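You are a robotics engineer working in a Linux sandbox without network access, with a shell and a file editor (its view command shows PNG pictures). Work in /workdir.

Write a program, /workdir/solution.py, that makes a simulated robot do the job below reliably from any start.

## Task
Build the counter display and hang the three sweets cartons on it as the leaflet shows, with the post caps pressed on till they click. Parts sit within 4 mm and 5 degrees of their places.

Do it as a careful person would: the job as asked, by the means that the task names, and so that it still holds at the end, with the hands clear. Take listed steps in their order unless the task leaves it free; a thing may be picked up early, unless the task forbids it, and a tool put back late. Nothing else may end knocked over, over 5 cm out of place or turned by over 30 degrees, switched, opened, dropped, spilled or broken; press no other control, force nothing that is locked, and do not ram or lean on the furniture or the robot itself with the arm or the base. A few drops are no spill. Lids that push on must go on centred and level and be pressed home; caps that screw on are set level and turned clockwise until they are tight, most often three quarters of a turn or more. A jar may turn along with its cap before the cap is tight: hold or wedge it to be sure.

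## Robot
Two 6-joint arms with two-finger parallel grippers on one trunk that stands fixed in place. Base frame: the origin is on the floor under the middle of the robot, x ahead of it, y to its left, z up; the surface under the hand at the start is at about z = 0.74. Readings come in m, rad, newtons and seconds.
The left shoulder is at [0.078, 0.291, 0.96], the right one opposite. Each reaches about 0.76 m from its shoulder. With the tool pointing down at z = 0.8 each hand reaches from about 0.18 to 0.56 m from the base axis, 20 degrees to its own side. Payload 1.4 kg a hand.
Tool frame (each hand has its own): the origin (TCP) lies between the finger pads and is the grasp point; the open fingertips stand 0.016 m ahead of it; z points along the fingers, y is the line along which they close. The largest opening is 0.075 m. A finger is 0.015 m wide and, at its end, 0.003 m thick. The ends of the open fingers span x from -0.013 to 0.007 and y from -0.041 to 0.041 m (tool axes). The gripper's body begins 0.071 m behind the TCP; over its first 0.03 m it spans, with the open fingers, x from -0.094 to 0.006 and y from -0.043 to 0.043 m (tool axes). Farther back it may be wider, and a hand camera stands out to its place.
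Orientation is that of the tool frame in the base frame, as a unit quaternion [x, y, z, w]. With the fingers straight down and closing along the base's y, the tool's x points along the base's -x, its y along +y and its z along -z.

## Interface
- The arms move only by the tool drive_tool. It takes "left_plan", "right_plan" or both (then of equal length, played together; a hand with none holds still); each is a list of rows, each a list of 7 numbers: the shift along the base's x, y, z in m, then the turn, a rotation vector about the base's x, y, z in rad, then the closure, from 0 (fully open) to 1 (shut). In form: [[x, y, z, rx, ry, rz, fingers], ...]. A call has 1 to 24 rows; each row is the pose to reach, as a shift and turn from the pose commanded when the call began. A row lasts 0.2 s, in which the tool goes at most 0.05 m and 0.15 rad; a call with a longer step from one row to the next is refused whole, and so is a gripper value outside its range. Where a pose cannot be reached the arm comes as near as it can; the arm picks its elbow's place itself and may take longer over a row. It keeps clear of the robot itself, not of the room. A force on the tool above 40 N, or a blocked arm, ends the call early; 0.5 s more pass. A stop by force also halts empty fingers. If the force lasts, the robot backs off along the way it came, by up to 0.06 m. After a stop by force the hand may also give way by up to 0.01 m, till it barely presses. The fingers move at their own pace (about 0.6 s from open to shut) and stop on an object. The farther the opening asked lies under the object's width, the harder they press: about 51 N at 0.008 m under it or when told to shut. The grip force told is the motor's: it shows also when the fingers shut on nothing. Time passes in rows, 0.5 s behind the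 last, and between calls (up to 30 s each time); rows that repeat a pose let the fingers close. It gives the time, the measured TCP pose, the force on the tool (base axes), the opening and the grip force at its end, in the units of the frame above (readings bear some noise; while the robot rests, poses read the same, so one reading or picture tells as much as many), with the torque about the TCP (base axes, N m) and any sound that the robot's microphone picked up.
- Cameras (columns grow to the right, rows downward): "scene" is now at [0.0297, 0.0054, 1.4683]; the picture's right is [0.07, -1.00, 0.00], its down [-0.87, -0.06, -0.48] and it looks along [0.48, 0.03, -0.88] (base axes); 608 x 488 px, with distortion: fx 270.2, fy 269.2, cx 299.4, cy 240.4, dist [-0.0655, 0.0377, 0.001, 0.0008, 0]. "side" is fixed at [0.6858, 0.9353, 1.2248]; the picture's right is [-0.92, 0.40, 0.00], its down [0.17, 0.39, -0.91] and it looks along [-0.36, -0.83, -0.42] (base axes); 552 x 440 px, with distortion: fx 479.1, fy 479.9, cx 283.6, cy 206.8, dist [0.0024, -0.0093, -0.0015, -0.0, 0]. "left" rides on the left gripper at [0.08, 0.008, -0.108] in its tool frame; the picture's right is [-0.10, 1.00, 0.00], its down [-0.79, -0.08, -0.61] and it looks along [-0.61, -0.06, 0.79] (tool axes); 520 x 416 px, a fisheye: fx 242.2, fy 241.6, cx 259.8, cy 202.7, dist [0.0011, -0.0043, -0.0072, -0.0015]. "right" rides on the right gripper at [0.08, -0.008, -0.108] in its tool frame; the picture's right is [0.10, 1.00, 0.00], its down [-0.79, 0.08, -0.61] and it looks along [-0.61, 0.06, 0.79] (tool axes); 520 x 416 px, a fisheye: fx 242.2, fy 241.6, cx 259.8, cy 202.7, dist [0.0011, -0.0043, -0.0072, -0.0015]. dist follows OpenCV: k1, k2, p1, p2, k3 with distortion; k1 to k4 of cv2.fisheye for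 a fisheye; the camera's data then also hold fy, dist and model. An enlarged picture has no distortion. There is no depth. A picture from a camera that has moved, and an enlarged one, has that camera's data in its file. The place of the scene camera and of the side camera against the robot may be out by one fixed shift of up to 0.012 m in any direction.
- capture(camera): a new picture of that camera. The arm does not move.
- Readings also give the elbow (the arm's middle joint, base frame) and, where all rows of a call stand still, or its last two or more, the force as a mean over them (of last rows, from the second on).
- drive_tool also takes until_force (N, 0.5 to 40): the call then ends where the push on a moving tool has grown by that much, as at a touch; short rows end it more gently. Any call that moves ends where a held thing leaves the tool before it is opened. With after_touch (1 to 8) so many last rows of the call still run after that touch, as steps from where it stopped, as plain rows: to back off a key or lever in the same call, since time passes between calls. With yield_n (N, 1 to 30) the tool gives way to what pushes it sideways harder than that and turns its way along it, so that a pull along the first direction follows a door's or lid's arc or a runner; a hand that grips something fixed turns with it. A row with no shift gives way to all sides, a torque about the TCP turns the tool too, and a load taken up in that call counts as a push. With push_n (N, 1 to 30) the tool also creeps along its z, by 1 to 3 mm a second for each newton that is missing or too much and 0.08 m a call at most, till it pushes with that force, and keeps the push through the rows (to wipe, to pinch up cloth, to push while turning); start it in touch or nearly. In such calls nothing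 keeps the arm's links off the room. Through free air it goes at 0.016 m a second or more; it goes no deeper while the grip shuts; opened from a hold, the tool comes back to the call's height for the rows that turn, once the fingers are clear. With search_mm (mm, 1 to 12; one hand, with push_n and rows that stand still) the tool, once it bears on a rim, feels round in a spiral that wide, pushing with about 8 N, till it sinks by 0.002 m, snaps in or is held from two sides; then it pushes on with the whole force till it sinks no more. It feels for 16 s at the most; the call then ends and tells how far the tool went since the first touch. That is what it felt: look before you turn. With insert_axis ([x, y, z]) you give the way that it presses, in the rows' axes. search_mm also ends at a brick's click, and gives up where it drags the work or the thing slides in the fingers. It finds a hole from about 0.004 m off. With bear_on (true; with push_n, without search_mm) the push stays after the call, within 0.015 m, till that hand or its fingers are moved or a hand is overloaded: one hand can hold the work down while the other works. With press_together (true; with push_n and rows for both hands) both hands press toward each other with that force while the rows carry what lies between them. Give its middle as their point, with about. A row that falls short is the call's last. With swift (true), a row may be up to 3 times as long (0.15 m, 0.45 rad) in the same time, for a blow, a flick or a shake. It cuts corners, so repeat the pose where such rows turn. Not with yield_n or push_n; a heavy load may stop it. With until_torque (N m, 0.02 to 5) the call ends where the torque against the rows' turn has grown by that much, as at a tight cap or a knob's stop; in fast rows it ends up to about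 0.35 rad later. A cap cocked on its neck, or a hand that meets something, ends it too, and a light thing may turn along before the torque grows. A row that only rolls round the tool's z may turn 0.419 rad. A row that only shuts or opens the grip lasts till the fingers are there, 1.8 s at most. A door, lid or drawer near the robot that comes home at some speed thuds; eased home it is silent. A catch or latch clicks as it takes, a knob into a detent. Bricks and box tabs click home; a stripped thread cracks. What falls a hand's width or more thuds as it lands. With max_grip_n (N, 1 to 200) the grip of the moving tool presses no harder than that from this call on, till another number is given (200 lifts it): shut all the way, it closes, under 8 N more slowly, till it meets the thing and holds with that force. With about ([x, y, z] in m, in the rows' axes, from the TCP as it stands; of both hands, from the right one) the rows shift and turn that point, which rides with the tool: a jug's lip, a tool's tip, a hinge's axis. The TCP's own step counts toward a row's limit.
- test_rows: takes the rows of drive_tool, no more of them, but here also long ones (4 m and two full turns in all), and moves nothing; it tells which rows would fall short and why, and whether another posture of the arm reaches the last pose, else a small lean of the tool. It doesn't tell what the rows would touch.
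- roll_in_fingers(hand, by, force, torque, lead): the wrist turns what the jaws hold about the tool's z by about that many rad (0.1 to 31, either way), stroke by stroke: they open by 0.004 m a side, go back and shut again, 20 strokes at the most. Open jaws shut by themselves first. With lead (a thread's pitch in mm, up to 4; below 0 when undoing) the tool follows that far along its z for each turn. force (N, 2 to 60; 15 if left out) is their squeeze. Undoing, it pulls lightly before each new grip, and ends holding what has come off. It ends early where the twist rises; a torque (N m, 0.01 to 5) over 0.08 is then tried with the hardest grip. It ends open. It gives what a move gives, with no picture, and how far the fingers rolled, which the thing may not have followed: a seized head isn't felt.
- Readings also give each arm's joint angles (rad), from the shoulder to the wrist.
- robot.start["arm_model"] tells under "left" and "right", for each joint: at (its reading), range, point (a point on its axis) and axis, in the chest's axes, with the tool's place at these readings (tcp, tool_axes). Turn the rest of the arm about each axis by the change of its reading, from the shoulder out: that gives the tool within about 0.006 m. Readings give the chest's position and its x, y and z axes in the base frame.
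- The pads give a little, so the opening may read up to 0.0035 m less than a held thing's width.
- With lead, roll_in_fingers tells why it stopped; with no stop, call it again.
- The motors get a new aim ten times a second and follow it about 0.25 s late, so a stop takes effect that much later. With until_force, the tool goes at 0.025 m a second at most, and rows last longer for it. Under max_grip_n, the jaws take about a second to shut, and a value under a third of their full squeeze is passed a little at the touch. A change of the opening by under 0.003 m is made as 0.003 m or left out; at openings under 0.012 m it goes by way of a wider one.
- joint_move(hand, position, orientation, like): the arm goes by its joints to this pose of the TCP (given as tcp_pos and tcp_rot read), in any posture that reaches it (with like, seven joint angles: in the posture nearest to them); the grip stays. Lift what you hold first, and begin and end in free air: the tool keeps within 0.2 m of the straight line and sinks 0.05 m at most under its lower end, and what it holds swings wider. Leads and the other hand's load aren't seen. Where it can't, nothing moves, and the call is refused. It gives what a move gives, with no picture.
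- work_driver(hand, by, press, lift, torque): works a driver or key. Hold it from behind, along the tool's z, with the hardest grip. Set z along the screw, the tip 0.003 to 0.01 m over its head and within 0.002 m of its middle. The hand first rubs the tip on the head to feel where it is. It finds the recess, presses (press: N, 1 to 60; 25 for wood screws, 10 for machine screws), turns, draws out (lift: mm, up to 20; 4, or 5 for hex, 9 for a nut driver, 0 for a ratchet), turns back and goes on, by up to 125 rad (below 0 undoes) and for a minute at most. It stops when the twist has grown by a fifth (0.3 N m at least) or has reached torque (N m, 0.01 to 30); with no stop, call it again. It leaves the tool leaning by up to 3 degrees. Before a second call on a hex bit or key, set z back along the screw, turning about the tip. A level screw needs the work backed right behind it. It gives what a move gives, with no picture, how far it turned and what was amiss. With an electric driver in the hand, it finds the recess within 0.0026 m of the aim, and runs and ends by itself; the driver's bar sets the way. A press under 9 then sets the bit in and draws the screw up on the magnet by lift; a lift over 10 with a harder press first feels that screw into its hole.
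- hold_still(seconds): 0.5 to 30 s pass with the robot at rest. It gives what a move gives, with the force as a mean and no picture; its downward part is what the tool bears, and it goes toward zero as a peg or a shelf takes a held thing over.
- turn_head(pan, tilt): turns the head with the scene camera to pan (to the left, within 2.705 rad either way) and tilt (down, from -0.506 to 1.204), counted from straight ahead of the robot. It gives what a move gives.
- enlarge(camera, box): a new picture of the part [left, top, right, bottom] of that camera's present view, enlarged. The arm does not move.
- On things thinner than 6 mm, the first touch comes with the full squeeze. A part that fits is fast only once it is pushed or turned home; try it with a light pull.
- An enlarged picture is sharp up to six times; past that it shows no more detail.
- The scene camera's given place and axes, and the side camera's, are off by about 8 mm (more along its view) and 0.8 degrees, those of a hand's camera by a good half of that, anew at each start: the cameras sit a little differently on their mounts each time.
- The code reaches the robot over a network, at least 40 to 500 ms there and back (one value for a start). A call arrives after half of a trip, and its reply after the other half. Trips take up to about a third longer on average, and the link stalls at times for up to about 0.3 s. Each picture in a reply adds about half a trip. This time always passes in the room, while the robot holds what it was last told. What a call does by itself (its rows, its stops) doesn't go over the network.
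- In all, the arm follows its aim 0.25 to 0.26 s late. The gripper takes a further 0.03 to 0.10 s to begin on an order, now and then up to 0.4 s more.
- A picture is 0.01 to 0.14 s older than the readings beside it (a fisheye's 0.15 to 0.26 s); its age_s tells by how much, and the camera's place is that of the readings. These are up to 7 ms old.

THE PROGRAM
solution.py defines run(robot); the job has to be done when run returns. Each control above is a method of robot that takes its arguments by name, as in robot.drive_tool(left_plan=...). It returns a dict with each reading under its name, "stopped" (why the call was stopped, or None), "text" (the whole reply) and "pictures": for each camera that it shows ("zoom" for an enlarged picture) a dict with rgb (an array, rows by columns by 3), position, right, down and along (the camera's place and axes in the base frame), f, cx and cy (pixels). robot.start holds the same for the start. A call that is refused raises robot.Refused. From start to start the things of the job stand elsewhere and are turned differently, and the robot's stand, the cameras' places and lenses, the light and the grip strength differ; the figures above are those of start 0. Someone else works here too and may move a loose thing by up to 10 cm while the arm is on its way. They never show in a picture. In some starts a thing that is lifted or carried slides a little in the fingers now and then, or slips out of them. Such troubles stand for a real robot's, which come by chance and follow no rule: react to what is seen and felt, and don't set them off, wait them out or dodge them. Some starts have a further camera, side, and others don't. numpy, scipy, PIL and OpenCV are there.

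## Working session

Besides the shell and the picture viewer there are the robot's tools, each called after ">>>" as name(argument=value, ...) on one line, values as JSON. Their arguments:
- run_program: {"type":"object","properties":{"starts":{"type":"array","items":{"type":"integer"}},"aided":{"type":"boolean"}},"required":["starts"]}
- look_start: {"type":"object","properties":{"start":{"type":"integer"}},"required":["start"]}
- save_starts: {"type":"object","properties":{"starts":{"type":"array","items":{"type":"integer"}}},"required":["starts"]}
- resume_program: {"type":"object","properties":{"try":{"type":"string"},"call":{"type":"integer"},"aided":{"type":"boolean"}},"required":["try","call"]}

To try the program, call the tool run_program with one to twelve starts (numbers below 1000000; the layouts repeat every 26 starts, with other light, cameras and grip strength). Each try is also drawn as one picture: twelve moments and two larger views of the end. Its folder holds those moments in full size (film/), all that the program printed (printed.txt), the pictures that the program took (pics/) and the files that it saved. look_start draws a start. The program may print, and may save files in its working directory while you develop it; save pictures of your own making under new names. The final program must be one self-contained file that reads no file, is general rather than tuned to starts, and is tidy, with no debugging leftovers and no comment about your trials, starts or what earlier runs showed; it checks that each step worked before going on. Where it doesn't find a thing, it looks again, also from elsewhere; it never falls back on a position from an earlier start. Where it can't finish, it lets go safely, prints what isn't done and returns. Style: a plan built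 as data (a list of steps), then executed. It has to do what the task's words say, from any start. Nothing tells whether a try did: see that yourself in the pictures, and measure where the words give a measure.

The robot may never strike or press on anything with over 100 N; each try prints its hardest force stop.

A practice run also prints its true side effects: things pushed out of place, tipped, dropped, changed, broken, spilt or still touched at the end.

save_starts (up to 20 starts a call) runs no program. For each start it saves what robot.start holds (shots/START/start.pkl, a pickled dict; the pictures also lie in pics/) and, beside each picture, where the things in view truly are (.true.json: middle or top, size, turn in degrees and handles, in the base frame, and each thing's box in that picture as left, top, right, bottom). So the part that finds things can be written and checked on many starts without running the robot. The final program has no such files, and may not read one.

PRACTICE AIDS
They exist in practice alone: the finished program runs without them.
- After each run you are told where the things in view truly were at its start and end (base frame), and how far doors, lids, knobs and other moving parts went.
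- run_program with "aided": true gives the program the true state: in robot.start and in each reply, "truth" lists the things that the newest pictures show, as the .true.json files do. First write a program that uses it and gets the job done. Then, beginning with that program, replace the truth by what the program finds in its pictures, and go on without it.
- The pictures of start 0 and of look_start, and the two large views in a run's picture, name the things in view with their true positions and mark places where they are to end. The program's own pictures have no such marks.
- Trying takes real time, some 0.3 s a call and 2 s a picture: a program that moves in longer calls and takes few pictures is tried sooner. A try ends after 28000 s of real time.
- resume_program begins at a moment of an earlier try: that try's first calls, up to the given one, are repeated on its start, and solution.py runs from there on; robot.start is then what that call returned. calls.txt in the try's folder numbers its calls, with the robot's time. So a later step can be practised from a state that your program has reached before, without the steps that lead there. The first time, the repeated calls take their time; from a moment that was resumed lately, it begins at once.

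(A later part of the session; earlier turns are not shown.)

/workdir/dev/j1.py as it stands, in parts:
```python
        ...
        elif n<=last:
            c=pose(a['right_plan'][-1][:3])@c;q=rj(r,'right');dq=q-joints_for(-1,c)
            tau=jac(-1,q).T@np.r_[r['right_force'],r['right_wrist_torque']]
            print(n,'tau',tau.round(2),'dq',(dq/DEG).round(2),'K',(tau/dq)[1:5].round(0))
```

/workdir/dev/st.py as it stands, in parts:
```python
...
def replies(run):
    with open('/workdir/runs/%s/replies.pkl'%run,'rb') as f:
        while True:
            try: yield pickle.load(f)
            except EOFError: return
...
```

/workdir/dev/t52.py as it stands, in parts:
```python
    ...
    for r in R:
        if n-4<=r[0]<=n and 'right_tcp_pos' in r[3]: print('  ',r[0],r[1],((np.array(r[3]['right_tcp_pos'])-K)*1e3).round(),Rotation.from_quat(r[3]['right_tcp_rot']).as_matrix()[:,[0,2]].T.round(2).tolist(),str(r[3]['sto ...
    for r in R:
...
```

>>> run_program(starts=[348,349,350,351,352,353,354,355,356,357,358,359], aided=true)

```text
start 348: the program ran to its end; ended at 1300 s after 686 calls; force stops 0; side effects: none; picture: runs/035_start348/film.png
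truly, at the start (base frame, m): grooved post middle [0.56, -0.2, 0.874], turned -90.0 degrees; grooved post middle [0.56, -0.29, 0.874], turned -90.0 degrees; plain pegboard middle [0.435, 0.345, 0.784], turned -90.0 degrees; notched pegboard middle [0.525, 0.345, 0.791], turned -90.0 degrees; header sign middle [0.345, 0.345, 0.774], turned -90.0 degrees; display hook middle [0.438, -0.19, 0.781], turned -90.0 degrees; red sweets carton middle [0.287, -0.082, 0.797], turned -38.0 degrees; display hook middle [0.438, -0.26, 0.781], turned -90.0 degrees; yellow sweets carton middle [0.587, -0.122, 0.797], turned 20.0 degrees; display hook middle [0.438, -0.33, 0.781], turned -90.0 degrees; pink sweets carton middle [0.589, -0.368, 0.797], turned -62.0 degrees; post cap middle [0.285, 0.301, 0.757], turned 132.0 degrees; post cap middle [0.271, -0.008, 0.757], turned -90.0 degrees; stand board middle [0.435, 0.03, 0.769], turned -90.0 degrees; stand foot middle [0.465, 0.03, 0.771], turned -90.0 degrees
truly, at the end (base frame, m): grooved post middle [0.489, 0.15, 0.884], turned -90.0 degrees; grooved post middle [0.489, -0.09, 0.884], turned -90.0 degrees; plain pegboard middle [0.49, 0.03, 0.829], turned 90.0 degrees; notched pegboard middle [0.488, 0.029, 0.906], turned -90.0 degrees; header sign middle [0.487, 0.03, 0.974], turned -90.0 degrees; display hook middle [0.46, 0.099, 0.922], turned -90.0 degrees; red sweets carton middle [0.451, 0.099, 0.872], turned 90.0 degrees; display hook middle [0.46, 0.029, 0.922], turned -90.0 degrees; yellow sweets carton middle [0.453, 0.029, 0.872], turned -90.0 degrees; display hook middle [0.46, -0.041, 0.922], turned -90.0 degrees; pink sweets carton middle [0.452, -0.041, 0.872], turned -90.0 degrees; post cap middle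 [0.487, 0.15, 1.009], turned -90.0 degrees; post cap middle [0.487, -0.09, 1.009], turned 90.0 degrees
Setback: the sign is not to be made out in the left hand.
Setback: the left arm did not get through: it fell short.
Setback: the sign is not to be made out in the left hand.

start 349: the program ran to its end; ended at 862 s after 515 calls; force stops 0; side effects: none; picture: runs/035_start349/film.png
truly, at the start (base frame, m): grooved post middle [0.51, -0.3, 0.874], turned -90.0 degrees; grooved post middle [0.51, -0.39, 0.874], turned -90.0 degrees; plain pegboard middle [0.385, 0.245, 0.784], turned -90.0 degrees; notched pegboard middle [0.475, 0.245, 0.791], turned -90.0 degrees; header sign middle [0.295, 0.245, 0.774], turned -90.0 degrees; display hook middle [0.388, -0.29, 0.781], turned -90.0 degrees; red sweets carton middle [0.292, -0.179, 0.797], turned 69.0 degrees; display hook middle [0.388, -0.36, 0.781], turned -90.0 degrees; yellow sweets carton middle [0.332, -0.485, 0.797], turned -40.0 degrees; display hook middle [0.388, -0.43, 0.781], turned -90.0 degrees; pink sweets carton middle [0.468, -0.472, 0.797], turned 131.0 degrees; post cap middle [0.258, 0.202, 0.757], turned -128.0 degrees; post cap middle [0.537, -0.163, 0.757], turned -102.0 degrees; stand board middle [0.385, -0.07, 0.769], turned -90.0 degrees; stand foot middle [0.415, -0.07, 0.771], turned -90.0 degrees; orange lead middle [0.49, 0.574, 0.743]
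truly, at the end (base frame, m): grooved post middle [0.439, 0.052, 0.884], turned -90.0 degrees; grooved post middle [0.439, -0.19, 0.884], turned -90.0 degrees; plain pegboard middle [0.44, -0.069, 0.829], turned 90.0 degrees; notched pegboard middle [0.439, -0.067, 0.906], turned -90.0 degrees; header sign middle [0.438, -0.066, 0.974], turned -90.0 degrees; display hook middle [0.411, 0.003, 0.922], turned -90.0 degrees; red sweets carton middle [0.401, 0.003, 0.872], turned -90.0 degrees; display hook middle [0.411, -0.068, 0.922], turned -90.0 degrees; yellow sweets carton middle [0.403, -0.067, 0.872], turned -90.0 degrees; display hook middle [0.411, -0.138, 0.922], turned -90.0 degrees; pink sweets carton middle [0.403, -0.138, 0.872], turned 90.0 degrees; post cap middle [0.438, 0.053, 1.009], turned -90.0 degrees; post cap middle [0.439, -0.19, 1.009], turned -90.0 degrees; orange lead middle [0.49, 0.574, 0.743]
Setback: the right hand did not get hold of the cap.

start 350: the program ran to its end; ended at 1124 s after 673 calls; force stops 0; side effects: none; picture: runs/035_start350/film.png
truly, at the start (base frame, m): grooved post middle [0.56, -0.2, 0.874], turned -90.0 degrees; grooved post middle [0.56, -0.29, 0.874], turned -90.0 degrees; plain pegboard middle [0.435, 0.345, 0.784], turned -90.0 degrees; notched pegboard middle [0.525, 0.345, 0.791], turned -90.0 degrees; header sign middle [0.345, 0.345, 0.774], turned -90.0 degrees; display hook middle [0.438, -0.19, 0.781], turned -90.0 degrees; red sweets carton middle [0.284, -0.178, 0.797], turned 180.0 degrees; display hook middle [0.438, -0.26, 0.781], turned -90.0 degrees; yellow sweets carton middle [0.481, -0.392, 0.797], turned -46.0 degrees; display hook middle [0.438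, -0.33, 0.781], turned -90.0 degrees; pink sweets carton middle [0.303, -0.268, 0.797], turned -160.0 degrees; post cap middle [0.303, 0.362, 0.757], turned 176.0 degrees; post cap middle [0.35, -0.205, 0.757], turned 55.0 degrees; stand board middle [0.435, 0.03, 0.769], turned -90.0 degrees; stand foot middle [0.465, 0.03, 0.771], turned -90.0 degrees
truly, at the end (base frame, m): grooved post middle [0.49, 0.15, 0.884], turned -90.0 degrees; grooved post middle [0.49, -0.09, 0.884], turned -90.0 degrees; plain pegboard middle [0.49, 0.029, 0.829], turned -90.0 degrees; notched pegboard middle [0.49, 0.031, 0.906], turned -90.0 degrees; header sign middle [0.489, 0.031, 0.974], turned -90.0 degrees; display hook middle [0.462, 0.101, 0.922], turned -90.0 degrees; red sweets carton middle [0.453, 0.101, 0.872], turned -90.0 degrees; display hook middle [0.462, 0.031, 0.922], turned -90.0 degrees; yellow sweets carton middle [0.454, 0.031, 0.872], turned -89.0 degrees; display hook middle [0.462, -0.04, 0.922], turned -90.0 degrees; pink sweets carton middle [0.455, -0.04, 0.872], turned -90.0 degrees; post cap middle [0.489, 0.15, 1.009], turned 90.0 degrees; post cap middle [0.489, -0.09, 1.009], turned 90.0 degrees
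Setback: the left hand did not get hold of the notched pegboard.
Setback: the notched pegboard has turned too far in the fingers.
Setback: no free way for the left arm.
Setback: no free way for the left arm.
Setback: no free way for the left arm.
Setback: no free way for the left arm.
Setback: the cap is not where it was.

start 351: the program ran to its end; ended at 900 s after 578 calls; force stops 0; side effects: none; picture: runs/035_start351/film.png
truly, at the start (base frame, m): grooved post middle [0.56, -0.25, 0.874], turned -90.0 degrees; grooved post middle [0.56, -0.34, 0.874], turned -90.0 degrees; plain pegboard middle [0.435, 0.295, 0.784], turned -90.0 degrees; notched pegboard middle [0.525, 0.295, 0.791], turned -90.0 degrees; header sign middle [0.345, 0.295, 0.774], turned -90.0 degrees; display hook middle [0.438, -0.24, 0.781], turned -90.0 degrees; red sweets carton middle [0.324, -0.408, 0.797], turned 138.0 degrees; display hook middle [0.438, -0.31, 0.781], turned -90.0 degrees; yellow sweets carton middle [0.327, -0.031, 0.797], turned -75.0 degrees; display hook middle [0.438, -0.38, 0.781], turned -90.0 degrees; pink sweets carton middle [0.4, -0.539, 0.757], turned -176.0 degrees; post cap middle [0.292, 0.067, 0.757], turned -169.0 degrees; post cap middle [0.282, 0.161, 0.757], turned 83.0 degrees; stand board middle [0.435, -0.02, 0.769], turned -90.0 degrees; stand foot middle [0.465, -0.02, 0.771], turned -90.0 degrees
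truly, at the end (base frame, m): grooved post middle [0.489, 0.1, 0.884], turned -90.0 degrees; grooved post middle [0.489, -0.14, 0.884], turned -90.0 degrees; plain pegboard middle [0.49, -0.02, 0.829], turned -90.0 degrees; notched pegboard middle [0.489, -0.019, 0.906], turned -90.0 degrees; header sign middle [0.488, -0.02, 0.974], turned -90.0 degrees; display hook middle [0.461, 0.051, 0.922], turned -90.0 degrees; red sweets carton middle [0.451, 0.051, 0.872], turned 90.0 degrees; display hook middle [0.461, -0.019, 0.922], turned -90.0 degrees; yellow sweets carton middle [0.453, -0.019, 0.872], turned -89.0 degrees; display hook middle [0.461, -0.089, 0.922], turned -90.0 degrees; pink sweets carton middle [0.456, -0.089, 0.872], turned -89.0 degrees; post cap middle [0.489, -0.14, 1.009], turned 90.0 degrees; post cap middle [0.488, 0.1, 1.009], turned 90.0 degrees
Setback: the plain pegboard slipped out of the left hand.

start 352: the program ran to its end; ended at 913 s after 589 calls; force stops 0; side effects: none; picture: runs/035_start352/film.png
truly, at the start (base frame, m): grooved post middle [0.51, -0.2, 0.874], turned -90.0 degrees; grooved post middle [0.51, -0.29, 0.874], turned -90.0 degrees; plain pegboard middle [0.385, 0.345, 0.784], turned -90.0 degrees; notched pegboard middle [0.475, 0.345, 0.791], turned -90.0 degrees; header sign middle [0.295, 0.345, 0.774], turned -90.0 degrees; display hook middle [0.388, -0.19, 0.781], turned -90.0 degrees; red sweets carton middle [0.545, -0.12, 0.797], turned 29.0 degrees; display hook middle [0.388, -0.26, 0.781], turned -90.0 degrees; yellow sweets carton middle [0.496, -0.348, 0.797], turned 159.0 degrees; display hook middle [0.388, -0.33, 0.781], turned -90.0 degrees; pink sweets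 carton middle [0.285, -0.274, 0.797], turned 150.0 degrees; post cap middle [0.293, 0.101, 0.757], turned -73.0 degrees; post cap middle [0.572, 0.048, 0.754], turned 137.0 degrees; stand foot middle [0.415, 0.03, 0.771], turned -90.0 degrees; stand board middle [0.385, 0.03, 0.769], turned -90.0 degrees
truly, at the end (base frame, m): grooved post middle [0.439, 0.15, 0.884], turned -90.0 degrees; grooved post middle [0.439, -0.09, 0.884], turned -90.0 degrees; plain pegboard middle [0.44, 0.03, 0.829], turned -90.0 degrees; notched pegboard middle [0.439, 0.031, 0.906], turned -90.0 degrees; header sign middle [0.439, 0.031, 0.974], turned -90.0 degrees; display hook middle [0.412, 0.101, 0.922], turned -90.0 degrees; red sweets carton middle [0.402, 0.101, 0.872], turned 90.0 degrees; display hook middle [0.412, 0.031, 0.922], turned -90.0 degrees; yellow sweets carton middle [0.403, 0.031, 0.872], turned 90.0 degrees; display hook middle [0.412, -0.038, 0.922], turned -90.0 degrees; pink sweets carton middle [0.403, -0.038, 0.872], turned -91.0 degrees; post cap middle [0.439, 0.15, 1.009], turned 91.0 degrees; post cap middle [0.439, -0.09, 1.009], turned 90.0 degrees
Setback: the hook slipped out of the left hand.
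Setback: the cap slipped out of the right hand.

start 353: the program ran to its end; ended at 1130 s after 615 calls; force stops 0; side effects: none; picture: runs/035_start353/film.png
truly, at the start (base frame, m): grooved post middle [0.56, -0.1, 0.874], turned -90.0 degrees; grooved post middle [0.56, -0.19, 0.874], turned -90.0 degrees; plain pegboard middle [0.435, 0.445, 0.784], turned -90.0 degrees; notched pegboard middle [0.525, 0.445, 0.791], turned -90.0 degrees; header sign middle [0.345, 0.445, 0.774], turned -90.0 degrees; display hook middle [0.438, -0.09, 0.781], turned -90.0 degrees; red sweets carton middle [0.262, -0.024, 0.797], turned -10.0 degrees; display hook middle [0.438, -0.16, 0.781], turned -90.0 degrees; yellow sweets carton middle [0.335, 0.021, 0.797], turned 136.0 degrees; display hook middle [0.438, -0.23, 0.781], turned -90.0 degrees; pink sweets carton middle [0.296, -0.305, 0.797], turned 79.0 degrees; post cap middle [0.356, 0.242, 0.757], turned -50.0 degrees; post cap middle [0.566, -0.017, 0.757], turned 150.0 degrees; stand board middle [0.435, 0.13, 0.769], turned -90.0 degrees; stand foot middle [0.465, 0.13, 0.771], turned -90.0 degrees
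truly, at the end (base frame, m): grooved post middle [0.489, 0.25, 0.884], turned -90.0 degrees; grooved post middle [0.489, 0.01, 0.884], turned -90.0 degrees; plain pegboard middle [0.49, 0.13, 0.829], turned 90.0 degrees; notched pegboard middle [0.489, 0.131, 0.906], turned -90.0 degrees; header sign middle [0.488, 0.131, 0.974], turned -90.0 degrees; display hook middle [0.461, 0.2, 0.922], turned -90.0 degrees; red sweets carton middle [0.453, 0.2, 0.872], turned 90.0 degrees; display hook middle [0.461, 0.13, 0.922], turned -90.0 degrees; yellow sweets carton middle [0.452, 0.13, 0.872], turned 90.0 degrees; display hook middle [0.461, 0.06, 0.922], turned -90.0 degrees; pink sweets carton middle [0.454, 0.06, 0.872], turned -90.0 degrees; post cap middle [0.488, 0.01, 1.01], turned -90.0 degrees; post cap middle [0.488, 0.25, 1.009], turned -90.0 degrees
Setback: the cap is not where it was.
Setback: the right hand did not get hold of the plain pegboard.

start 354: the program ran to its end; ended at 984 s after 654 calls; force stops 0; side effects: none; picture: runs/035_start354/film.png
truly, at the start (base frame, m): grooved post middle [0.51, -0.2, 0.874], turned -90.0 degrees; grooved post middle [0.51, -0.29, 0.874], turned -90.0 degrees; plain pegboard middle [0.385, 0.345, 0.784], turned -90.0 degrees; notched pegboard middle [0.475, 0.345, 0.791], turned -90.0 degrees; header sign middle [0.295, 0.345, 0.774], turned -90.0 degrees; display hook middle [0.388, -0.19, 0.781], turned -90.0 degrees; red sweets carton middle [0.267, -0.027, 0.797], turned 176.0 degrees; display hook middle [0.388, -0.26, 0.781], turned -90.0 degrees; yellow sweets carton middle [0.32, -0.496, 0.757], turned 156.0 degrees; display hook middle [0.388, -0.33, 0.781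], turned -90.0 degrees; pink sweets carton middle [0.242, -0.3, 0.797], turned -114.0 degrees; post cap middle [0.285, 0.184, 0.757], turned -16.0 degrees; post cap middle [0.55, -0.148, 0.757], turned 148.0 degrees; stand board middle [0.385, 0.03, 0.769], turned -90.0 degrees; stand foot middle [0.415, 0.03, 0.771], turned -90.0 degrees
truly, at the end (base frame, m): grooved post middle [0.439, 0.15, 0.884], turned -90.0 degrees; grooved post middle [0.439, -0.09, 0.884], turned -90.0 degrees; plain pegboard middle [0.44, 0.031, 0.829], turned -90.0 degrees; notched pegboard middle [0.439, 0.03, 0.906], turned -90.0 degrees; header sign middle [0.438, 0.03, 0.974], turned -90.0 degrees; display hook middle [0.411, 0.1, 0.922], turned -90.0 degrees; red sweets carton middle [0.404, 0.1, 0.872], turned -90.0 degrees; display hook middle [0.411, 0.03, 0.922], turned -90.0 degrees; yellow sweets carton middle [0.402, 0.031, 0.872], turned -91.0 degrees; display hook middle [0.411, -0.04, 0.922], turned -90.0 degrees; pink sweets carton middle [0.402, -0.04, 0.872], turned 90.0 degrees; post cap middle [0.438, 0.15, 1.009], turned 91.0 degrees; post cap middle [0.438, -0.089, 1.01], turned 90.0 degrees
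Setback: the plain pegboard does not go into place.

start 355: the program ran to its end; ended at 1032 s after 575 calls; force stops 0; side effects: none; picture: runs/035_start355/film.png
truly, at the start (base frame, m): grooved post middle [0.56, -0.2, 0.874], turned -90.0 degrees; grooved post middle [0.56, -0.29, 0.874], turned -90.0 degrees; plain pegboard middle [0.435, 0.345, 0.784], turned -90.0 degrees; notched pegboard middle [0.525, 0.345, 0.791], turned -90.0 degrees; header sign middle [0.345, 0.345, 0.774], turned -90.0 degrees; display hook middle [0.438, -0.19, 0.781], turned -90.0 degrees; red sweets carton middle [0.528, -0.378, 0.797], turned 46.0 degrees; display hook middle [0.438, -0.26, 0.781], turned -90.0 degrees; yellow sweets carton middle [0.286, -0.071, 0.797], turned 145.0 degrees; display hook middle [0.438, -0.33, 0.781], turned -90.0 degrees; pink sweets carton middle [0.681, -0.253, 0.757], turned -90.0 degrees; post cap middle [0.244, -0.244, 0.752], turned 91.0 degrees; post cap middle [0.342, -0.165, 0.757], turned 117.0 degrees; stand board middle [0.435, 0.03, 0.769], turned -90.0 degrees; stand foot middle [0.465, 0.03, 0.771], turned -90.0 degrees
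truly, at the end (base frame, m): grooved post middle [0.49, 0.15, 0.884], turned -90.0 degrees; grooved post middle [0.489, -0.09, 0.884], turned -90.0 degrees; plain pegboard middle [0.49, 0.029, 0.829], turned -90.0 degrees; notched pegboard middle [0.489, 0.03, 0.906], turned -90.0 degrees; header sign middle [0.489, 0.03, 0.974], turned -90.0 degrees; display hook middle [0.462, 0.099, 0.922], turned -90.0 degrees; red sweets carton middle [0.452, 0.099, 0.872], turned 90.0 degrees; display hook middle [0.462, 0.029, 0.922], turned -90.0 degrees; yellow sweets carton middle [0.453, 0.029, 0.872], turned -90.0 degrees; display hook middle [0.462, -0.04, 0.922], turned -90.0 degrees; pink sweets carton middle [0.453, -0.04, 0.872], turned -90.0 degrees; post cap middle [0.489, -0.09, 1.009], turned -90.0 degrees; post cap middle [0.489, 0.15, 1.01], turned -90.0 degrees
Setback: the left hand did not get hold of the notched pegboard.
Setback: the left hand did not get hold of the notched pegboard.

start 356: the program ran to its end; ended at 890 s after 565 calls; force stops 0; side effects: none; picture: runs/035_start356/film.png
truly, at the start (base frame, m): grooved post middle [0.51, -0.15, 0.874], turned -90.0 degrees; grooved post middle [0.51, -0.24, 0.874], turned -90.0 degrees; plain pegboard middle [0.385, 0.395, 0.784], turned -90.0 degrees; notched pegboard middle [0.475, 0.395, 0.791], turned -90.0 degrees; header sign middle [0.295, 0.395, 0.774], turned -90.0 degrees; display hook middle [0.388, -0.14, 0.781], turned -90.0 degrees; red sweets carton middle [0.3, -0.293, 0.797], turned -95.0 degrees; display hook middle [0.388, -0.21, 0.781], turned -90.0 degrees; yellow sweets carton middle [0.216, -0.104, 0.797], turned -29.0 degrees; display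 hook middle [0.388, -0.28, 0.781], turned -90.0 degrees; pink sweets carton middle [0.41, -0.33, 0.797], turned -4.0 degrees; post cap middle [0.332, 0.439, 0.757], turned 12.0 degrees; post cap middle [0.533, -0.099, 0.757], turned -51.0 degrees; stand board middle [0.385, 0.08, 0.769], turned -90.0 degrees; stand foot middle [0.415, 0.08, 0.771], turned -90.0 degrees
truly, at the end (base frame, m): grooved post middle [0.439, 0.2, 0.884], turned -90.0 degrees; grooved post middle [0.439, -0.04, 0.884], turned -90.0 degrees; plain pegboard middle [0.44, 0.08, 0.829], turned -90.0 degrees; notched pegboard middle [0.439, 0.081, 0.906], turned -90.0 degrees; header sign middle [0.438, 0.081, 0.974], turned 90.0 degrees; display hook middle [0.411, 0.151, 0.922], turned -90.0 degrees; red sweets carton middle [0.402, 0.151, 0.872], turned -89.0 degrees; display hook middle [0.411, 0.081, 0.922], turned -90.0 degrees; yellow sweets carton middle [0.402, 0.08, 0.872], turned 90.0 degrees; display hook middle [0.411, 0.011, 0.922], turned -90.0 degrees; pink sweets carton middle [0.405, 0.011, 0.872], turned 90.0 degrees; post cap middle [0.438, 0.2, 1.009], turned 91.0 degrees; post cap middle [0.438, -0.04, 1.009], turned -90.0 degrees
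Setback: the cap is not where it was.

start 357: the program ran to its end; ended at 1072 s after 655 calls; force stops 0; side effects: none; picture: runs/035_start357/film.png
truly, at the start (base frame, m): grooved post middle [0.46, -0.1, 0.874], turned -90.0 degrees; grooved post middle [0.46, -0.19, 0.874], turned -90.0 degrees; plain pegboard middle [0.335, 0.445, 0.784], turned -90.0 degrees; notched pegboard middle [0.425, 0.445, 0.791], turned -90.0 degrees; header sign middle [0.245, 0.445, 0.774], turned -90.0 degrees; display hook middle [0.338, -0.09, 0.781], turned -90.0 degrees; red sweets carton middle [0.574, -0.015, 0.757], turned -114.0 degrees; display hook middle [0.338, -0.16, 0.781], turned -90.0 degrees; yellow sweets carton middle [0.265, -0.395, 0.757], turned -157.0 degrees; display hook middle [0.338, -0.23, 0.781], turned -90.0 degrees; pink sweets carton middle [0.256, -0.196, 0.797], turned -84.0 degrees; post cap middle [0.463, 0.225, 0.757], turned 146.0 degrees; post cap middle [0.19, 0.22, 0.757], turned -49.0 degrees; stand foot middle [0.365, 0.13, 0.771], turned -90.0 degrees; stand board middle [0.335, 0.13, 0.769], turned -90.0 degrees; leaflet middle [0.646, 0.408, 0.873], turned -93.0 degrees
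truly, at the end (base frame, m): grooved post middle [0.389, 0.25, 0.884], turned -90.0 degrees; grooved post middle [0.389, 0.01, 0.884], turned -90.0 degrees; plain pegboard middle [0.39, 0.129, 0.829], turned 90.0 degrees; notched pegboard middle [0.389, 0.13, 0.906], turned -90.0 degrees; header sign middle [0.389, 0.13, 0.974], turned 90.0 degrees; display hook middle [0.361, 0.13, 0.922], turned -90.0 degrees; red sweets carton middle [0.352, 0.2, 0.872], turned -89.0 degrees; display hook middle [0.361, 0.2, 0.922], turned -90.0 degrees; yellow sweets carton middle [0.352, 0.129, 0.872], turned -89.0 degrees; display hook middle [0.361, 0.06, 0.922], turned -90.0 degrees; pink sweets carton middle [0.353, 0.06, 0.872], turned 90.0 degrees; post cap middle [0.389, 0.25, 1.009], turned 90.0 degrees; post cap middle [0.389, 0.01, 1.009], turned -90.0 degrees
Setback: the hook slipped out of the left hand.
Setback: no way to bring the hook there.
Setback: the red carton slipped out of the right hand.

start 358: the program ran to its end; ended at 935 s after 601 calls; force stops 0; side effects: none; picture: runs/035_start358/film.png
truly, at the start (base frame, m): grooved post middle [0.56, -0.2, 0.874], turned -90.0 degrees; grooved post middle [0.56, -0.29, 0.874], turned -90.0 degrees; plain pegboard middle [0.435, 0.345, 0.784], turned -90.0 degrees; notched pegboard middle [0.525, 0.345, 0.791], turned -90.0 degrees; header sign middle [0.345, 0.345, 0.774], turned -90.0 degrees; display hook middle [0.438, -0.19, 0.781], turned -90.0 degrees; red sweets carton middle [0.279, -0.095, 0.797], turned 93.0 degrees; display hook middle [0.438, -0.26, 0.781], turned -90.0 degrees; yellow sweets carton middle [0.42, -0.376, 0.797], turned -5.0 degrees; display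 hook middle [0.438, -0.33, 0.781], turned -90.0 degrees; pink sweets carton middle [0.523, -0.382, 0.797], turned 1.0 degrees; post cap middle [0.358, 0.014, 0.757], turned 77.0 degrees; post cap middle [0.295, -0.35, 0.757], turned 145.0 degrees; stand board middle [0.435, 0.03, 0.769], turned -90.0 degrees; stand foot middle [0.465, 0.03, 0.771], turned -90.0 degrees
truly, at the end (base frame, m): grooved post middle [0.489, 0.15, 0.884], turned -90.0 degrees; grooved post middle [0.489, -0.09, 0.884], turned -90.0 degrees; plain pegboard middle [0.49, 0.029, 0.829], turned 90.0 degrees; notched pegboard middle [0.489, 0.031, 0.906], turned -90.0 degrees; header sign middle [0.487, 0.029, 0.974], turned -90.0 degrees; display hook middle [0.46, 0.1, 0.922], turned -90.0 degrees; red sweets carton middle [0.45, 0.1, 0.872], turned 91.0 degrees; display hook middle [0.461, 0.031, 0.922], turned -90.0 degrees; yellow sweets carton middle [0.452, 0.03, 0.872], turned 91.0 degrees; display hook middle [0.461, -0.04, 0.922], turned -90.0 degrees; pink sweets carton middle [0.452, -0.039, 0.872], turned 90.0 degrees; post cap middle [0.487, 0.15, 1.009], turned 90.0 degrees; post cap middle [0.488, -0.09, 1.009], turned 90.0 degrees
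Setback: the post slipped out of the right hand.

start 359: the program ran to its end; ended at 2174 s after 1355 calls; force stops 0; side effects: stand gift1 on the floor; picture: runs/035_start359/film.png
truly, at the start (base frame, m): grooved post middle [0.56, -0.3, 0.874], turned -90.0 degrees; grooved post middle [0.56, -0.39, 0.874], turned -90.0 degrees; plain pegboard middle [0.435, 0.245, 0.784], turned -90.0 degrees; notched pegboard middle [0.525, 0.245, 0.791], turned -90.0 degrees; header sign middle [0.345, 0.245, 0.774], turned -90.0 degrees; display hook middle [0.438, -0.29, 0.781], turned -90.0 degrees; red sweets carton middle [0.324, -0.19, 0.797], turned -93.0 degrees; display hook middle [0.438, -0.36, 0.781], turned -90.0 degrees; yellow sweets carton middle [0.293, -0.362, 0.797], turned 147.0 degrees; display hook middle [0.438, -0.43, 0.781], turned -90.0 degrees; pink sweets carton middle [0.326, -0.115, 0.797], turned -178.0 degrees; post cap middle [0.246, -0.054, 0.753], turned 9.0 degrees; post cap middle [0.345, 0.001, 0.757], turned -79.0 degrees; stand board middle [0.435, -0.07, 0.769], turned -90.0 degrees; stand foot middle [0.465, -0.07, 0.771], turned -90.0 degrees
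truly, at the end (base frame, m): grooved post middle [0.49, 0.05, 0.884], turned -90.0 degrees; grooved post middle [0.49, -0.19, 0.884], turned -90.0 degrees; plain pegboard middle [0.49, -0.071, 0.829], turned 90.0 degrees; notched pegboard middle [0.49, -0.069, 0.906], turned -90.0 degrees; header sign middle [0.489, -0.07, 0.974], turned -90.0 degrees; display hook middle [0.462, 0.001, 0.922], turned -90.0 degrees; red sweets carton middle [0.452, 0.001, 0.872], turned -90.0 degrees; display hook middle [0.462, -0.069, 0.922], turned -90.0 degrees; yellow sweets carton middle [-0.253, -0.323, 0.017], turned 94.0 degrees; display hook middle [0.462, -0.139, 0.922], turned -90.0 degrees; pink sweets carton middle [0.326, -0.115, 0.797], turned -178.0 degrees; post cap middle [0.49, -0.19, 1.009], turned 90.0 degrees; post cap middle [0.489, 0.05, 1.009], turned -90.0 degrees
Setback: no free way for the right arm.
Setback: the yellow carton slipped out of the right hand.
Setback: no carton is to be found.
Setback: no carton is to be found.
Setback: no carton is to be found.
Setback: no carton is to be found.
Setback: no carton is to be found.
Setback: no carton is to be found.
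Setback: no carton is to be found.
Setback: no carton is to be found.
Setback: no carton is to be found.
Setback: no carton is to be found.
Setback: no carton is to be found.
Setback: no carton is to be found.
Setback: no carton is to be found.
Not done: the yellow carton onto the middle hook.
Not done: the pink carton onto the right hook.
```

```bash
cd /workdir; grep -v "miss\|MEM" runs/035_start359/trace.txt | awk '/STATE 13/{f=1} f' | head -50 | cut -c1-230; grep -h "hangs carton\|hangs .* carton" runs/035_*/trace.txt | cut -c1-120
```

```text
[519 836/1357] STATE 13 call 519
[520 836/1360] leg yellow carton 2.9 right at [-13.0, 0.0, 50.0] z [0.77, 0.0, -0.64] w52 -> peg 1 [-12.0, 0.0, 76.0]
[525 846/1372] look103 r m0.45/325 cam[-1.1 1.5 -0.1 0.2 0.1 -0.4]
[525 846/1375] found yellow carton [-172.0, -292.0, 49.0] ERR[-0.3, 0.2, 0.7] yaw0 tilt 0/0 v0.79 m0.64(t0) v0.79 m0.64(t0) v0.78 m0.64(t0)
[526 854/1380]    drive right 7 {'until_force': 12} F [-0.1, -1.0, 0.6] w 0.0651 0.1 
[527 856/1383]    drive right 1 {'max_grip_n': 12.0} F [0.0, -0.3, 0.1] w 0.051 13.0 
[531 857/1391] look105 r m0.60/415 cam[-0.3 0.9 -0.5 0.1 -0.0 -0.2] | carton q0.69 d[0.8 -0.3 -0.1 -0.4 0.2 -0.1] ERR[-0.7, 0.2, 1.1] yaw-0 tilt 0/0
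[531 857/1392] leg yellow carton 2.9 right at [-13.0, 0.0, 50.0] z [0.77, 0.0, -0.64] w52 -> peg 1 [-12.0, 0.0, 76.0]
[532 860/1395]    drive right 24 {} F [0.4, 0.5, 1.6] w 0.0397 0.0 stopped in row 5 (right hand): the held thing left the tool; the commanded pose is now the measured one
[533 862/1397] TROUBLE the yellow carton slipped out of the right hand 
[534 865/1400]    drive right 6 {'until_force': 8} F [0.0, 0.4, -1.1] w 0.0024 12.9 
[535 866/1401]    drive right 1 {} F [-0.2, 0.9, -0.5] w 0.0224 0.1  heard: thud
[537 870/1405] kit 0.59 0.59 [ 0.   0.1  0.   0.  -0.   0. ]
[545 870/1415] found yellow carton None  v1.00 m0.21(t6) v1.00 m0.19(t2)
[545 870/1418] look for yellow carton left 0.39 [  14. -276.   16.] [-206. -121.  139.]
[550 882/1426] look107 l m0.68/279 cam[0.4 1.0 0.5 -0.1 -0.0 0.1]
[550 882/1427] found yellow carton None  v1.00 m0.22(t1) v1.00 m0.21(t6)
[550 882/1428] look for yellow carton left 0.28 [  14. -276.   16.] [-100. -132.  154.]
[555 891/1437] look109 l m0.68/370 cam[-0.9 -0.3 -0.6 0.1 0.1 -0.1]
[555 891/1440] found yellow carton None  v1.00 m0.22(t1) v1.00 m0.15(t3)
[555 891/1442] look for yellow carton right 0.28 [  86. -348.   16.] [  90. -227.  165.]
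[560 907/1456] look111 r m0.69/246 cam[-0.4 1.0 -1.4 0.1 0.0 -0.0]
[560 907/1457] found yellow carton None  v1.00 m0.17(t2) v1.00 m0.14(t6)
[560 907/1458] look for yellow carton left 0.19 [  86. -348.   16.] [-91. 481. 105.]
[565 918/1470] look113 l m0.54/474 cam[-0.4 -1.0 0.5 -0.3 0.3 0.1]
[565 918/1474] found yellow carton None  v1.00 m0.23(t1) v1.00 m0.12(t2)
[565 918/1475] look for yellow carton right 0.3 [  86. -348.   16.] [  90. -190.  154.]
[570 930/1485] look115 r m0.72/267 cam[-1.0 0.1 -0.0 0.1 0.2 -0.1]
[570 930/1487] found yellow carton None  v1.00 m0.23(t1) v1.00 m0.12(t2)
[580 936/1501] found yellow carton None  v1.00 m0.20(t6) v1.00 m0.18(t2)
[580 936/1502] look for yellow carton right 0.41 [  14. -276.   16.] [-118. -336.  135.]
[584 944/1510] look118 r m0.67/458 cam[0.4 1.2 0.7 0.1 0.2 0.1]
[584 944/1512] found yellow carton None  v1.00 m0.20(t6) v1.00 m0.18(t2)
[584 944/1514] look for yellow carton right 0.37 [-130. -372.   16.] [-264. -445.  127.]
[588 951/1520] look120 r m0.63/224 cam[-0.7 0.4 0.9 0.0 -0.0 -0.2]
[588 951/1522] found yellow carton None  v1.00 m0.18(t6) v1.00 m0.17(t2)
[588 951/1523] look for yellow carton left 0.22 [ 206. -204.   16.] [ 53. 199. 168.]
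[593 961/1532] look122 l m0.60/534 cam[-0.2 0.6 -0.3 0.3 -0.1 0.1]
[593 961/1534] found yellow carton None  v1.00 m0.17(t6) v1.00 m0.17(t2)
[593 961/1535] look for yellow carton left 0.25 [182.  36.  16.] [-127.  503.   96.]
[596 968/1542] look124 l m0.59/419 cam[0.8 1.1 1.0 0.1 -0.1 0.2]
[596 968/1543] found yellow carton None  v1.00 m0.17(t6) v1.00 m0.17(t2)
[596 968/1544] look for yellow carton left 0.22 [182.  36.  16.] [-266. -156.  122.]
[601 978/1553] look126 l m0.49/555 cam[0.6 0.6 -0.2 0.0 -0.2 0.0]
[601 978/1554] found yellow carton None  v1.00 m0.21(t2) v1.00 m0.17(t6)
[603 988/1560] TROUBLE no carton is to be found 
[604 988/1562] kit 0.59 0.59 [ 0.1  0.1  0.   0.  -0.  -0. ]
[612 988/1570] found yellow carton None  v1.00 m0.20(t6) v1.00 m0.18(t2)
[612 988/1571] look for yellow carton right 0.43 [  14. -276.   16.] [ -94. -281.  114.]
[616 996/1577] look129 r m0.64/451 cam[0.4 0.2 0.3 -0.0 0.0 0.2]
[686 1299/1873] hangs red carton 0.53 [-1.8 -0.8 -0.4 -0.  -1.4  0.5]
[686 1299/1873] hangs yellow carton 0.52 [-1.1 -1.2  0.1 -0.2  0.1  0.5]
[686 1299/1873] hangs pink carton 0.59 [-1.5 -1.2 -0.4 -0.6 -0.2  0.1]
[515 861/1354] hangs red carton 0.48 [-3.8  0.4  1.7 -0.2 -0.7 -0.3]
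[515 861/1354] hangs yellow carton 0.45 [ 0.3 -0.3 -0.6 -0.7 -0.7 -0.9]
[515 861/1355] hangs pink carton 0.48 [-0.4 -0.1  0.2 -0.4 -0.4  0.2]
[673 1123/1738] hangs red carton 0.51 [-0.9 -0.3  0.6 -0.1 -0.4 -0.2]
[673 1123/1738] hangs yellow carton 0.61 [ 0.1  0.3 -0.2  0.2 -0.   0.2]
[673 1123/1738] hangs pink carton 0.59 [ 0.5  0.1  0.5  0.2 -0.3  0.2]
[578 899/1411] hangs red carton 0.51 [-2.2 -0.1  0.7  0.4 -0.9  0.6]
[578 899/1412] hangs yellow carton 0.51 [-1.7 -1.3  0.  -0.7  0.1  0.2]
[578 899/1412] hangs pink carton 0.54 [ 1.7 -0.6 -0.1 -0.1 -0.4  0.7]
[589 913/1541] hangs red carton 0.49 [-3.2 -0.  -0.3 -0.1 -0.4  0.3]
[589 913/1541] hangs yellow carton 0.57 [-2.5 -0.2  0.7 -0.5  0.6  0.6]
[589 913/1542] hangs pink carton 0.57 [-2.2  0.4  0.5  0.   0.1 -0.4]
[615 1129/1720] hangs red carton 0.43 [-0.9  0.6  0.1 -0.3 -0.7 -0.1]
[615 1129/1721] hangs yellow carton 0.49 [-2.1  0.9 -0.3  0.1 -0.5  0.4]
[615 1129/1721] hangs pink carton 0.52 [-1.7  0.7 -0.5 -0.6  0.3  0.1]
[654 984/1644] hangs red carton 0.47 [-0.2 -0.   0.6 -0.1 -1.4  0.5]
[654 984/1644] hangs yellow carton 0.5 [-2.  -0.8 -0.6  0.3 -0.3  1. ]
[654 984/1644] hangs pink carton 0.59 [-2.6 -0.3 -0.5 -0.  -0.5  0.2]
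[575 1031/1504] hangs red carton 0.48 [-2.   0.1  2.   0.2 -0.7  0.4]
[575 1031/1504] hangs yellow carton 0.52 [-2.4  0.4  1.8  0.5 -0.4 -0.6]
[575 1031/1504] hangs pink carton 0.55 [-2.9  0.1  1.8 -0.3  0.2 -0.6]
[565 890/1420] hangs red carton 0.47 [-1.4 -0.4  0.9  0.1 -0.6  0.5]
[565 890/1421] hangs yellow carton 0.56 [-3.8  1.   0.1  0.7  0.4  0.9]
[565 890/1421] hangs pink carton 0.57 [-1.3  0.2  1.7  0.7 -0.6  0.4]
[655 1072/1822] hangs red carton 0.43 [-2.7 -0.1  0.8  0.1 -0.2  0.6]
[655 1072/1822] hangs yellow carton 0.51 [-1.1  0.3 -0.2 -0.2 -0.3  0.5]
[655 1072/1822] hangs pink carton 0.56 [-0.9  0.3 -0.6 -0.3 -0.6 -0.1]
[601 935/1502] hangs red carton 0.53 [-3.3  0.4 -0.3 -0.1 -0.8  0.5]
[601 935/1502] hangs yellow carton 0.52 [-1.7  0.2  0.3 -0.1 -0.8  0.6]
[601 935/1502] hangs pink carton 0.56 [-1.8  0.6  0.3  0.3 -0.6 -0. ]
```

```bash
cd /workdir; grep -v "miss\|MEM" runs/035_start357/trace.txt | grep -B2 -A4 "carton slipped" | cut -c1-200; for r in 026_start287 028_start299 028_start303 033_start333 033_start335; do grep -v "miss\|MEM" runs/$r/trace.txt | grep -B1 -A2 "carton slipped" | cut -c1-150; done; cd dev; python3 - <<'E' 2>&1 | tail -30 | cut -c1-400
from st import *
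for n,ctl,a,r,p in replies('035_start359'):
    if 528<=n<=536 and 'right_width' in r:
        print(n,ctl,r['time_s'],r['right_tcp_pos'],r['right_width'],r['right_finger_force'],r['right_force'],r.get('heard'))
        if n==532: print(np.array(a['right_plan'])[:,:3].round(2).tolist())
E
ls ../runs/035_start359/film | head -20; grep -n "TABLE\b\|ROOM\|TRUNK" ../src/b_shapes.py | cut -c1-220
```

```text
[544 896/1585] leg red carton 0.7 right at [13.0, 1.0, 51.0] z [-0.64, 0.0, -0.77] w52 -> peg 0 [-12.0, 70.0, 76.0]
[545 900/1589]    drive right 24 {} F [-0.3, -0.7, 1.2] w 0.0229 0.0 stopped in row 7 (right hand): the held thing left the tool; the commanded pose is now the measured one
[546 902/1590] TROUBLE the red carton slipped out of the right hand 
[547 905/1592]    drive right 6 {'until_force': 8} F [-0.3, -0.3, -0.4] w 0.0 13.1 
[551 913/1598] kit 0.61 0.61 [ 0.6  0.1  0.   0.  -0.   0. ]
[559 913/1608] found red carton [-110.0, -61.0, 17.0] ERR[0.3, 0.2, 0.0] yaw0 tilt 90/90 v0.78 m0.73(t90) v0.77 m0.73(t90) v0.77 m0.73(t90)
[560 913/1611] leg red carton 2.6 right at [-5.0, 0.0, 26.0] z [0.64, 0.0, -0.77] w52 -> peg 0 [-12.0, 70.0, 76.0]
[537 725/1336]    drive right 11 {} F [-0.6, -0.7, -0.3] w 0.0225 0.1 stopped in row 10 (right hand): the held thing left the tool; the commanded pose
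[538 726/1337] TROUBLE the yellow carton slipped out of the right hand 
[539 729/1339]    drive right 5 {'until_force': 8} F [0.7, -0.8, -0.8] w 0.0 21.5 
[550 736/1352] found yellow carton [-107.0, -20.0, 48.0] ERR[0.0, -0.2, -0.0] yaw1 tilt 0/0 v0.88 m0.60(t0) v0.00 m0.25(t6) v0.88 m0.60(t0)
[724 1346/2363]    drive right 13 {} F [1.0, 0.8, -0.6] w 0.038 0.0 stopped in row 13 (right hand): the held thing left the tool; the commanded pose i
[725 1348/2367] TROUBLE the red carton slipped out of the right hand 
[726 1351/2371]    drive right 5 {'until_force': 8} F [-0.3, 0.9, -0.4] w 0.0 15.5 
[737 1359/2399] found red carton [-102.0, 68.0, 48.0] ERR[0.3, 0.2, -0.1] yaw0 tilt 0/0 v0.78 m0.61(t0) v0.78 m0.61(t0) v0.00 m0.25(t5)
[487 632/1179]    drive right 24 {} F [-0.3, -0.7, 0.4] w 0.0408 0.0 stopped in row 24 (right hand): the held thing left the tool; the commanded pose 
[488 633/1181] TROUBLE the red carton slipped out of the right hand 
[489 636/1183]    drive right 5 {'until_force': 8} F [0.8, -0.2, 0.3] w 0.0 11.8 
[500 643/1203] found red carton [-156.0, 32.0, 15.0] ERR[0.7, 0.8, -2.1] yaw0 tilt 90/90 v0.77 m0.64(t90) v0.00 m0.26(t5) v0.77 m0.63(t91)
--
[534 702/1306]    drive right 19 {} F [-0.4, 1.9, -0.2] w 0.0366 0.0 stopped in row 13 (right hand): the held thing left the tool; the commanded pose 
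[535 703/1308] TROUBLE the red carton slipped out of the right hand 
[536 706/1310]    drive right 5 {'until_force': 8} F [0.3, -0.3, -1.8] w 0.0 40.2 
[547 714/1329] found red carton [-30.0, 227.0, 23.0] ERR[2.0, 3.0, -3.2] yaw-5 tilt 91/90 v0.00 m0.27(t5) v0.00 m0.21(t4) v0.00 m0.20(t2)
[556 886/1591]    drive left 16 {} F [-0.2, 1.3, -0.1] w 0.0351 0.2 stopped in row 8 (left hand): the held thing left the tool; the commanded pose is 
[557 887/1593] TROUBLE the red carton slipped out of the left hand 
[558 890/1596]    drive left 5 {'until_force': 8} F [-0.6, -0.4, -0.6] w 0.0 7.3 
[561 895/1601] kit 0.54 0.53 [ 0.2  0.8  0.  -0.  -0.   0.1]
[738 1391/2434]    drive right 4 {} F [0.7, 0.8, -0.1] w 0.0402 0.1 stopped in row 4 (right hand): the held thing left the tool; the commanded pose is
[739 1393/2435] TROUBLE the yellow carton slipped out of the right hand 
[740 1396/2438]    drive right 6 {'until_force': 8} F [-0.1, 1.1, -0.4] w 0.0 24.6 
[744 1404/2449] kit 0.51 0.50 [ 0.3 -0.5  0.   0.  -0.  -0.1]
528 drive_tool 856.9 [0.2831, -0.3751, 0.8328] 0.051 13.3 [0.0, -0.7, -0.5] None
532 drive_tool 860.5 [0.3038, -0.3344, 0.8537] 0.0397 0.0 [0.4, 0.5, 1.6] None
[[0.0, 0.0, 0.0], [0.0, 0.01, 0.0], [0.01, 0.02, 0.01], [0.01, 0.03, 0.01], [0.02, 0.04, 0.02], [0.03, 0.05, 0.03], [0.04, 0.07, 0.04], [0.04, 0.09, 0.06], [0.05, 0.11, 0.07], [0.05, 0.13, 0.09], [0.05, 0.15, 0.1], [0.05, 0.17, 0.11], [0.05, 0.17, 0.11], [0.06, 0.18, 0.11], [0.07, 0.2, 0.1], [0.08, 0.22, 0.1], [0.08, 0.24, 0.09], [0.09, 0.26, 0.09], [0.09, 0.28, 0.08], [0.09, 0.28, 0.08], [0.1, 0.
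533 hold_still 862.2 [0.304, -0.3343, 0.8537] 0.0159 0.0 [-0.6, 0.8, -0.7] None
534 drive_tool 865.0 [0.2985, -0.3494, 0.8992] 0.0024 12.9 [0.0, 0.4, -1.1] None
535 drive_tool 866.1 [0.2986, -0.3493, 0.8996] 0.0224 0.1 [-0.2, 0.9, -0.5] thud
536 drive_tool 870.4 [0.1849, -0.5478, 1.0611] 0.0224 0.0 [0.6, 0.7, -1.0] None
00_0s.png
01_111s.png
02_263s.png
03_443s.png
04_703s.png
05_986s.png
06_1147s.png
07_1552s.png
08_1689s.png
09_1830s.png
10_2022s.png
11_2174s.png
169:TRUNK = Shape(solid(box((-80, 138), span(455), (795, 848))), solid(box((-65, 15), span(40), (848, 1400))),
194:TABLE = Shape(solid(box((-250, 600), (-600, 1500), (-60, TABLE_Z))), spacing=2000)
195:ROOM = Shape(solid(prism(rect((165, 420), (40, 520), TABLE_Z), rect((260, 420), (40, 520), 270))),
```

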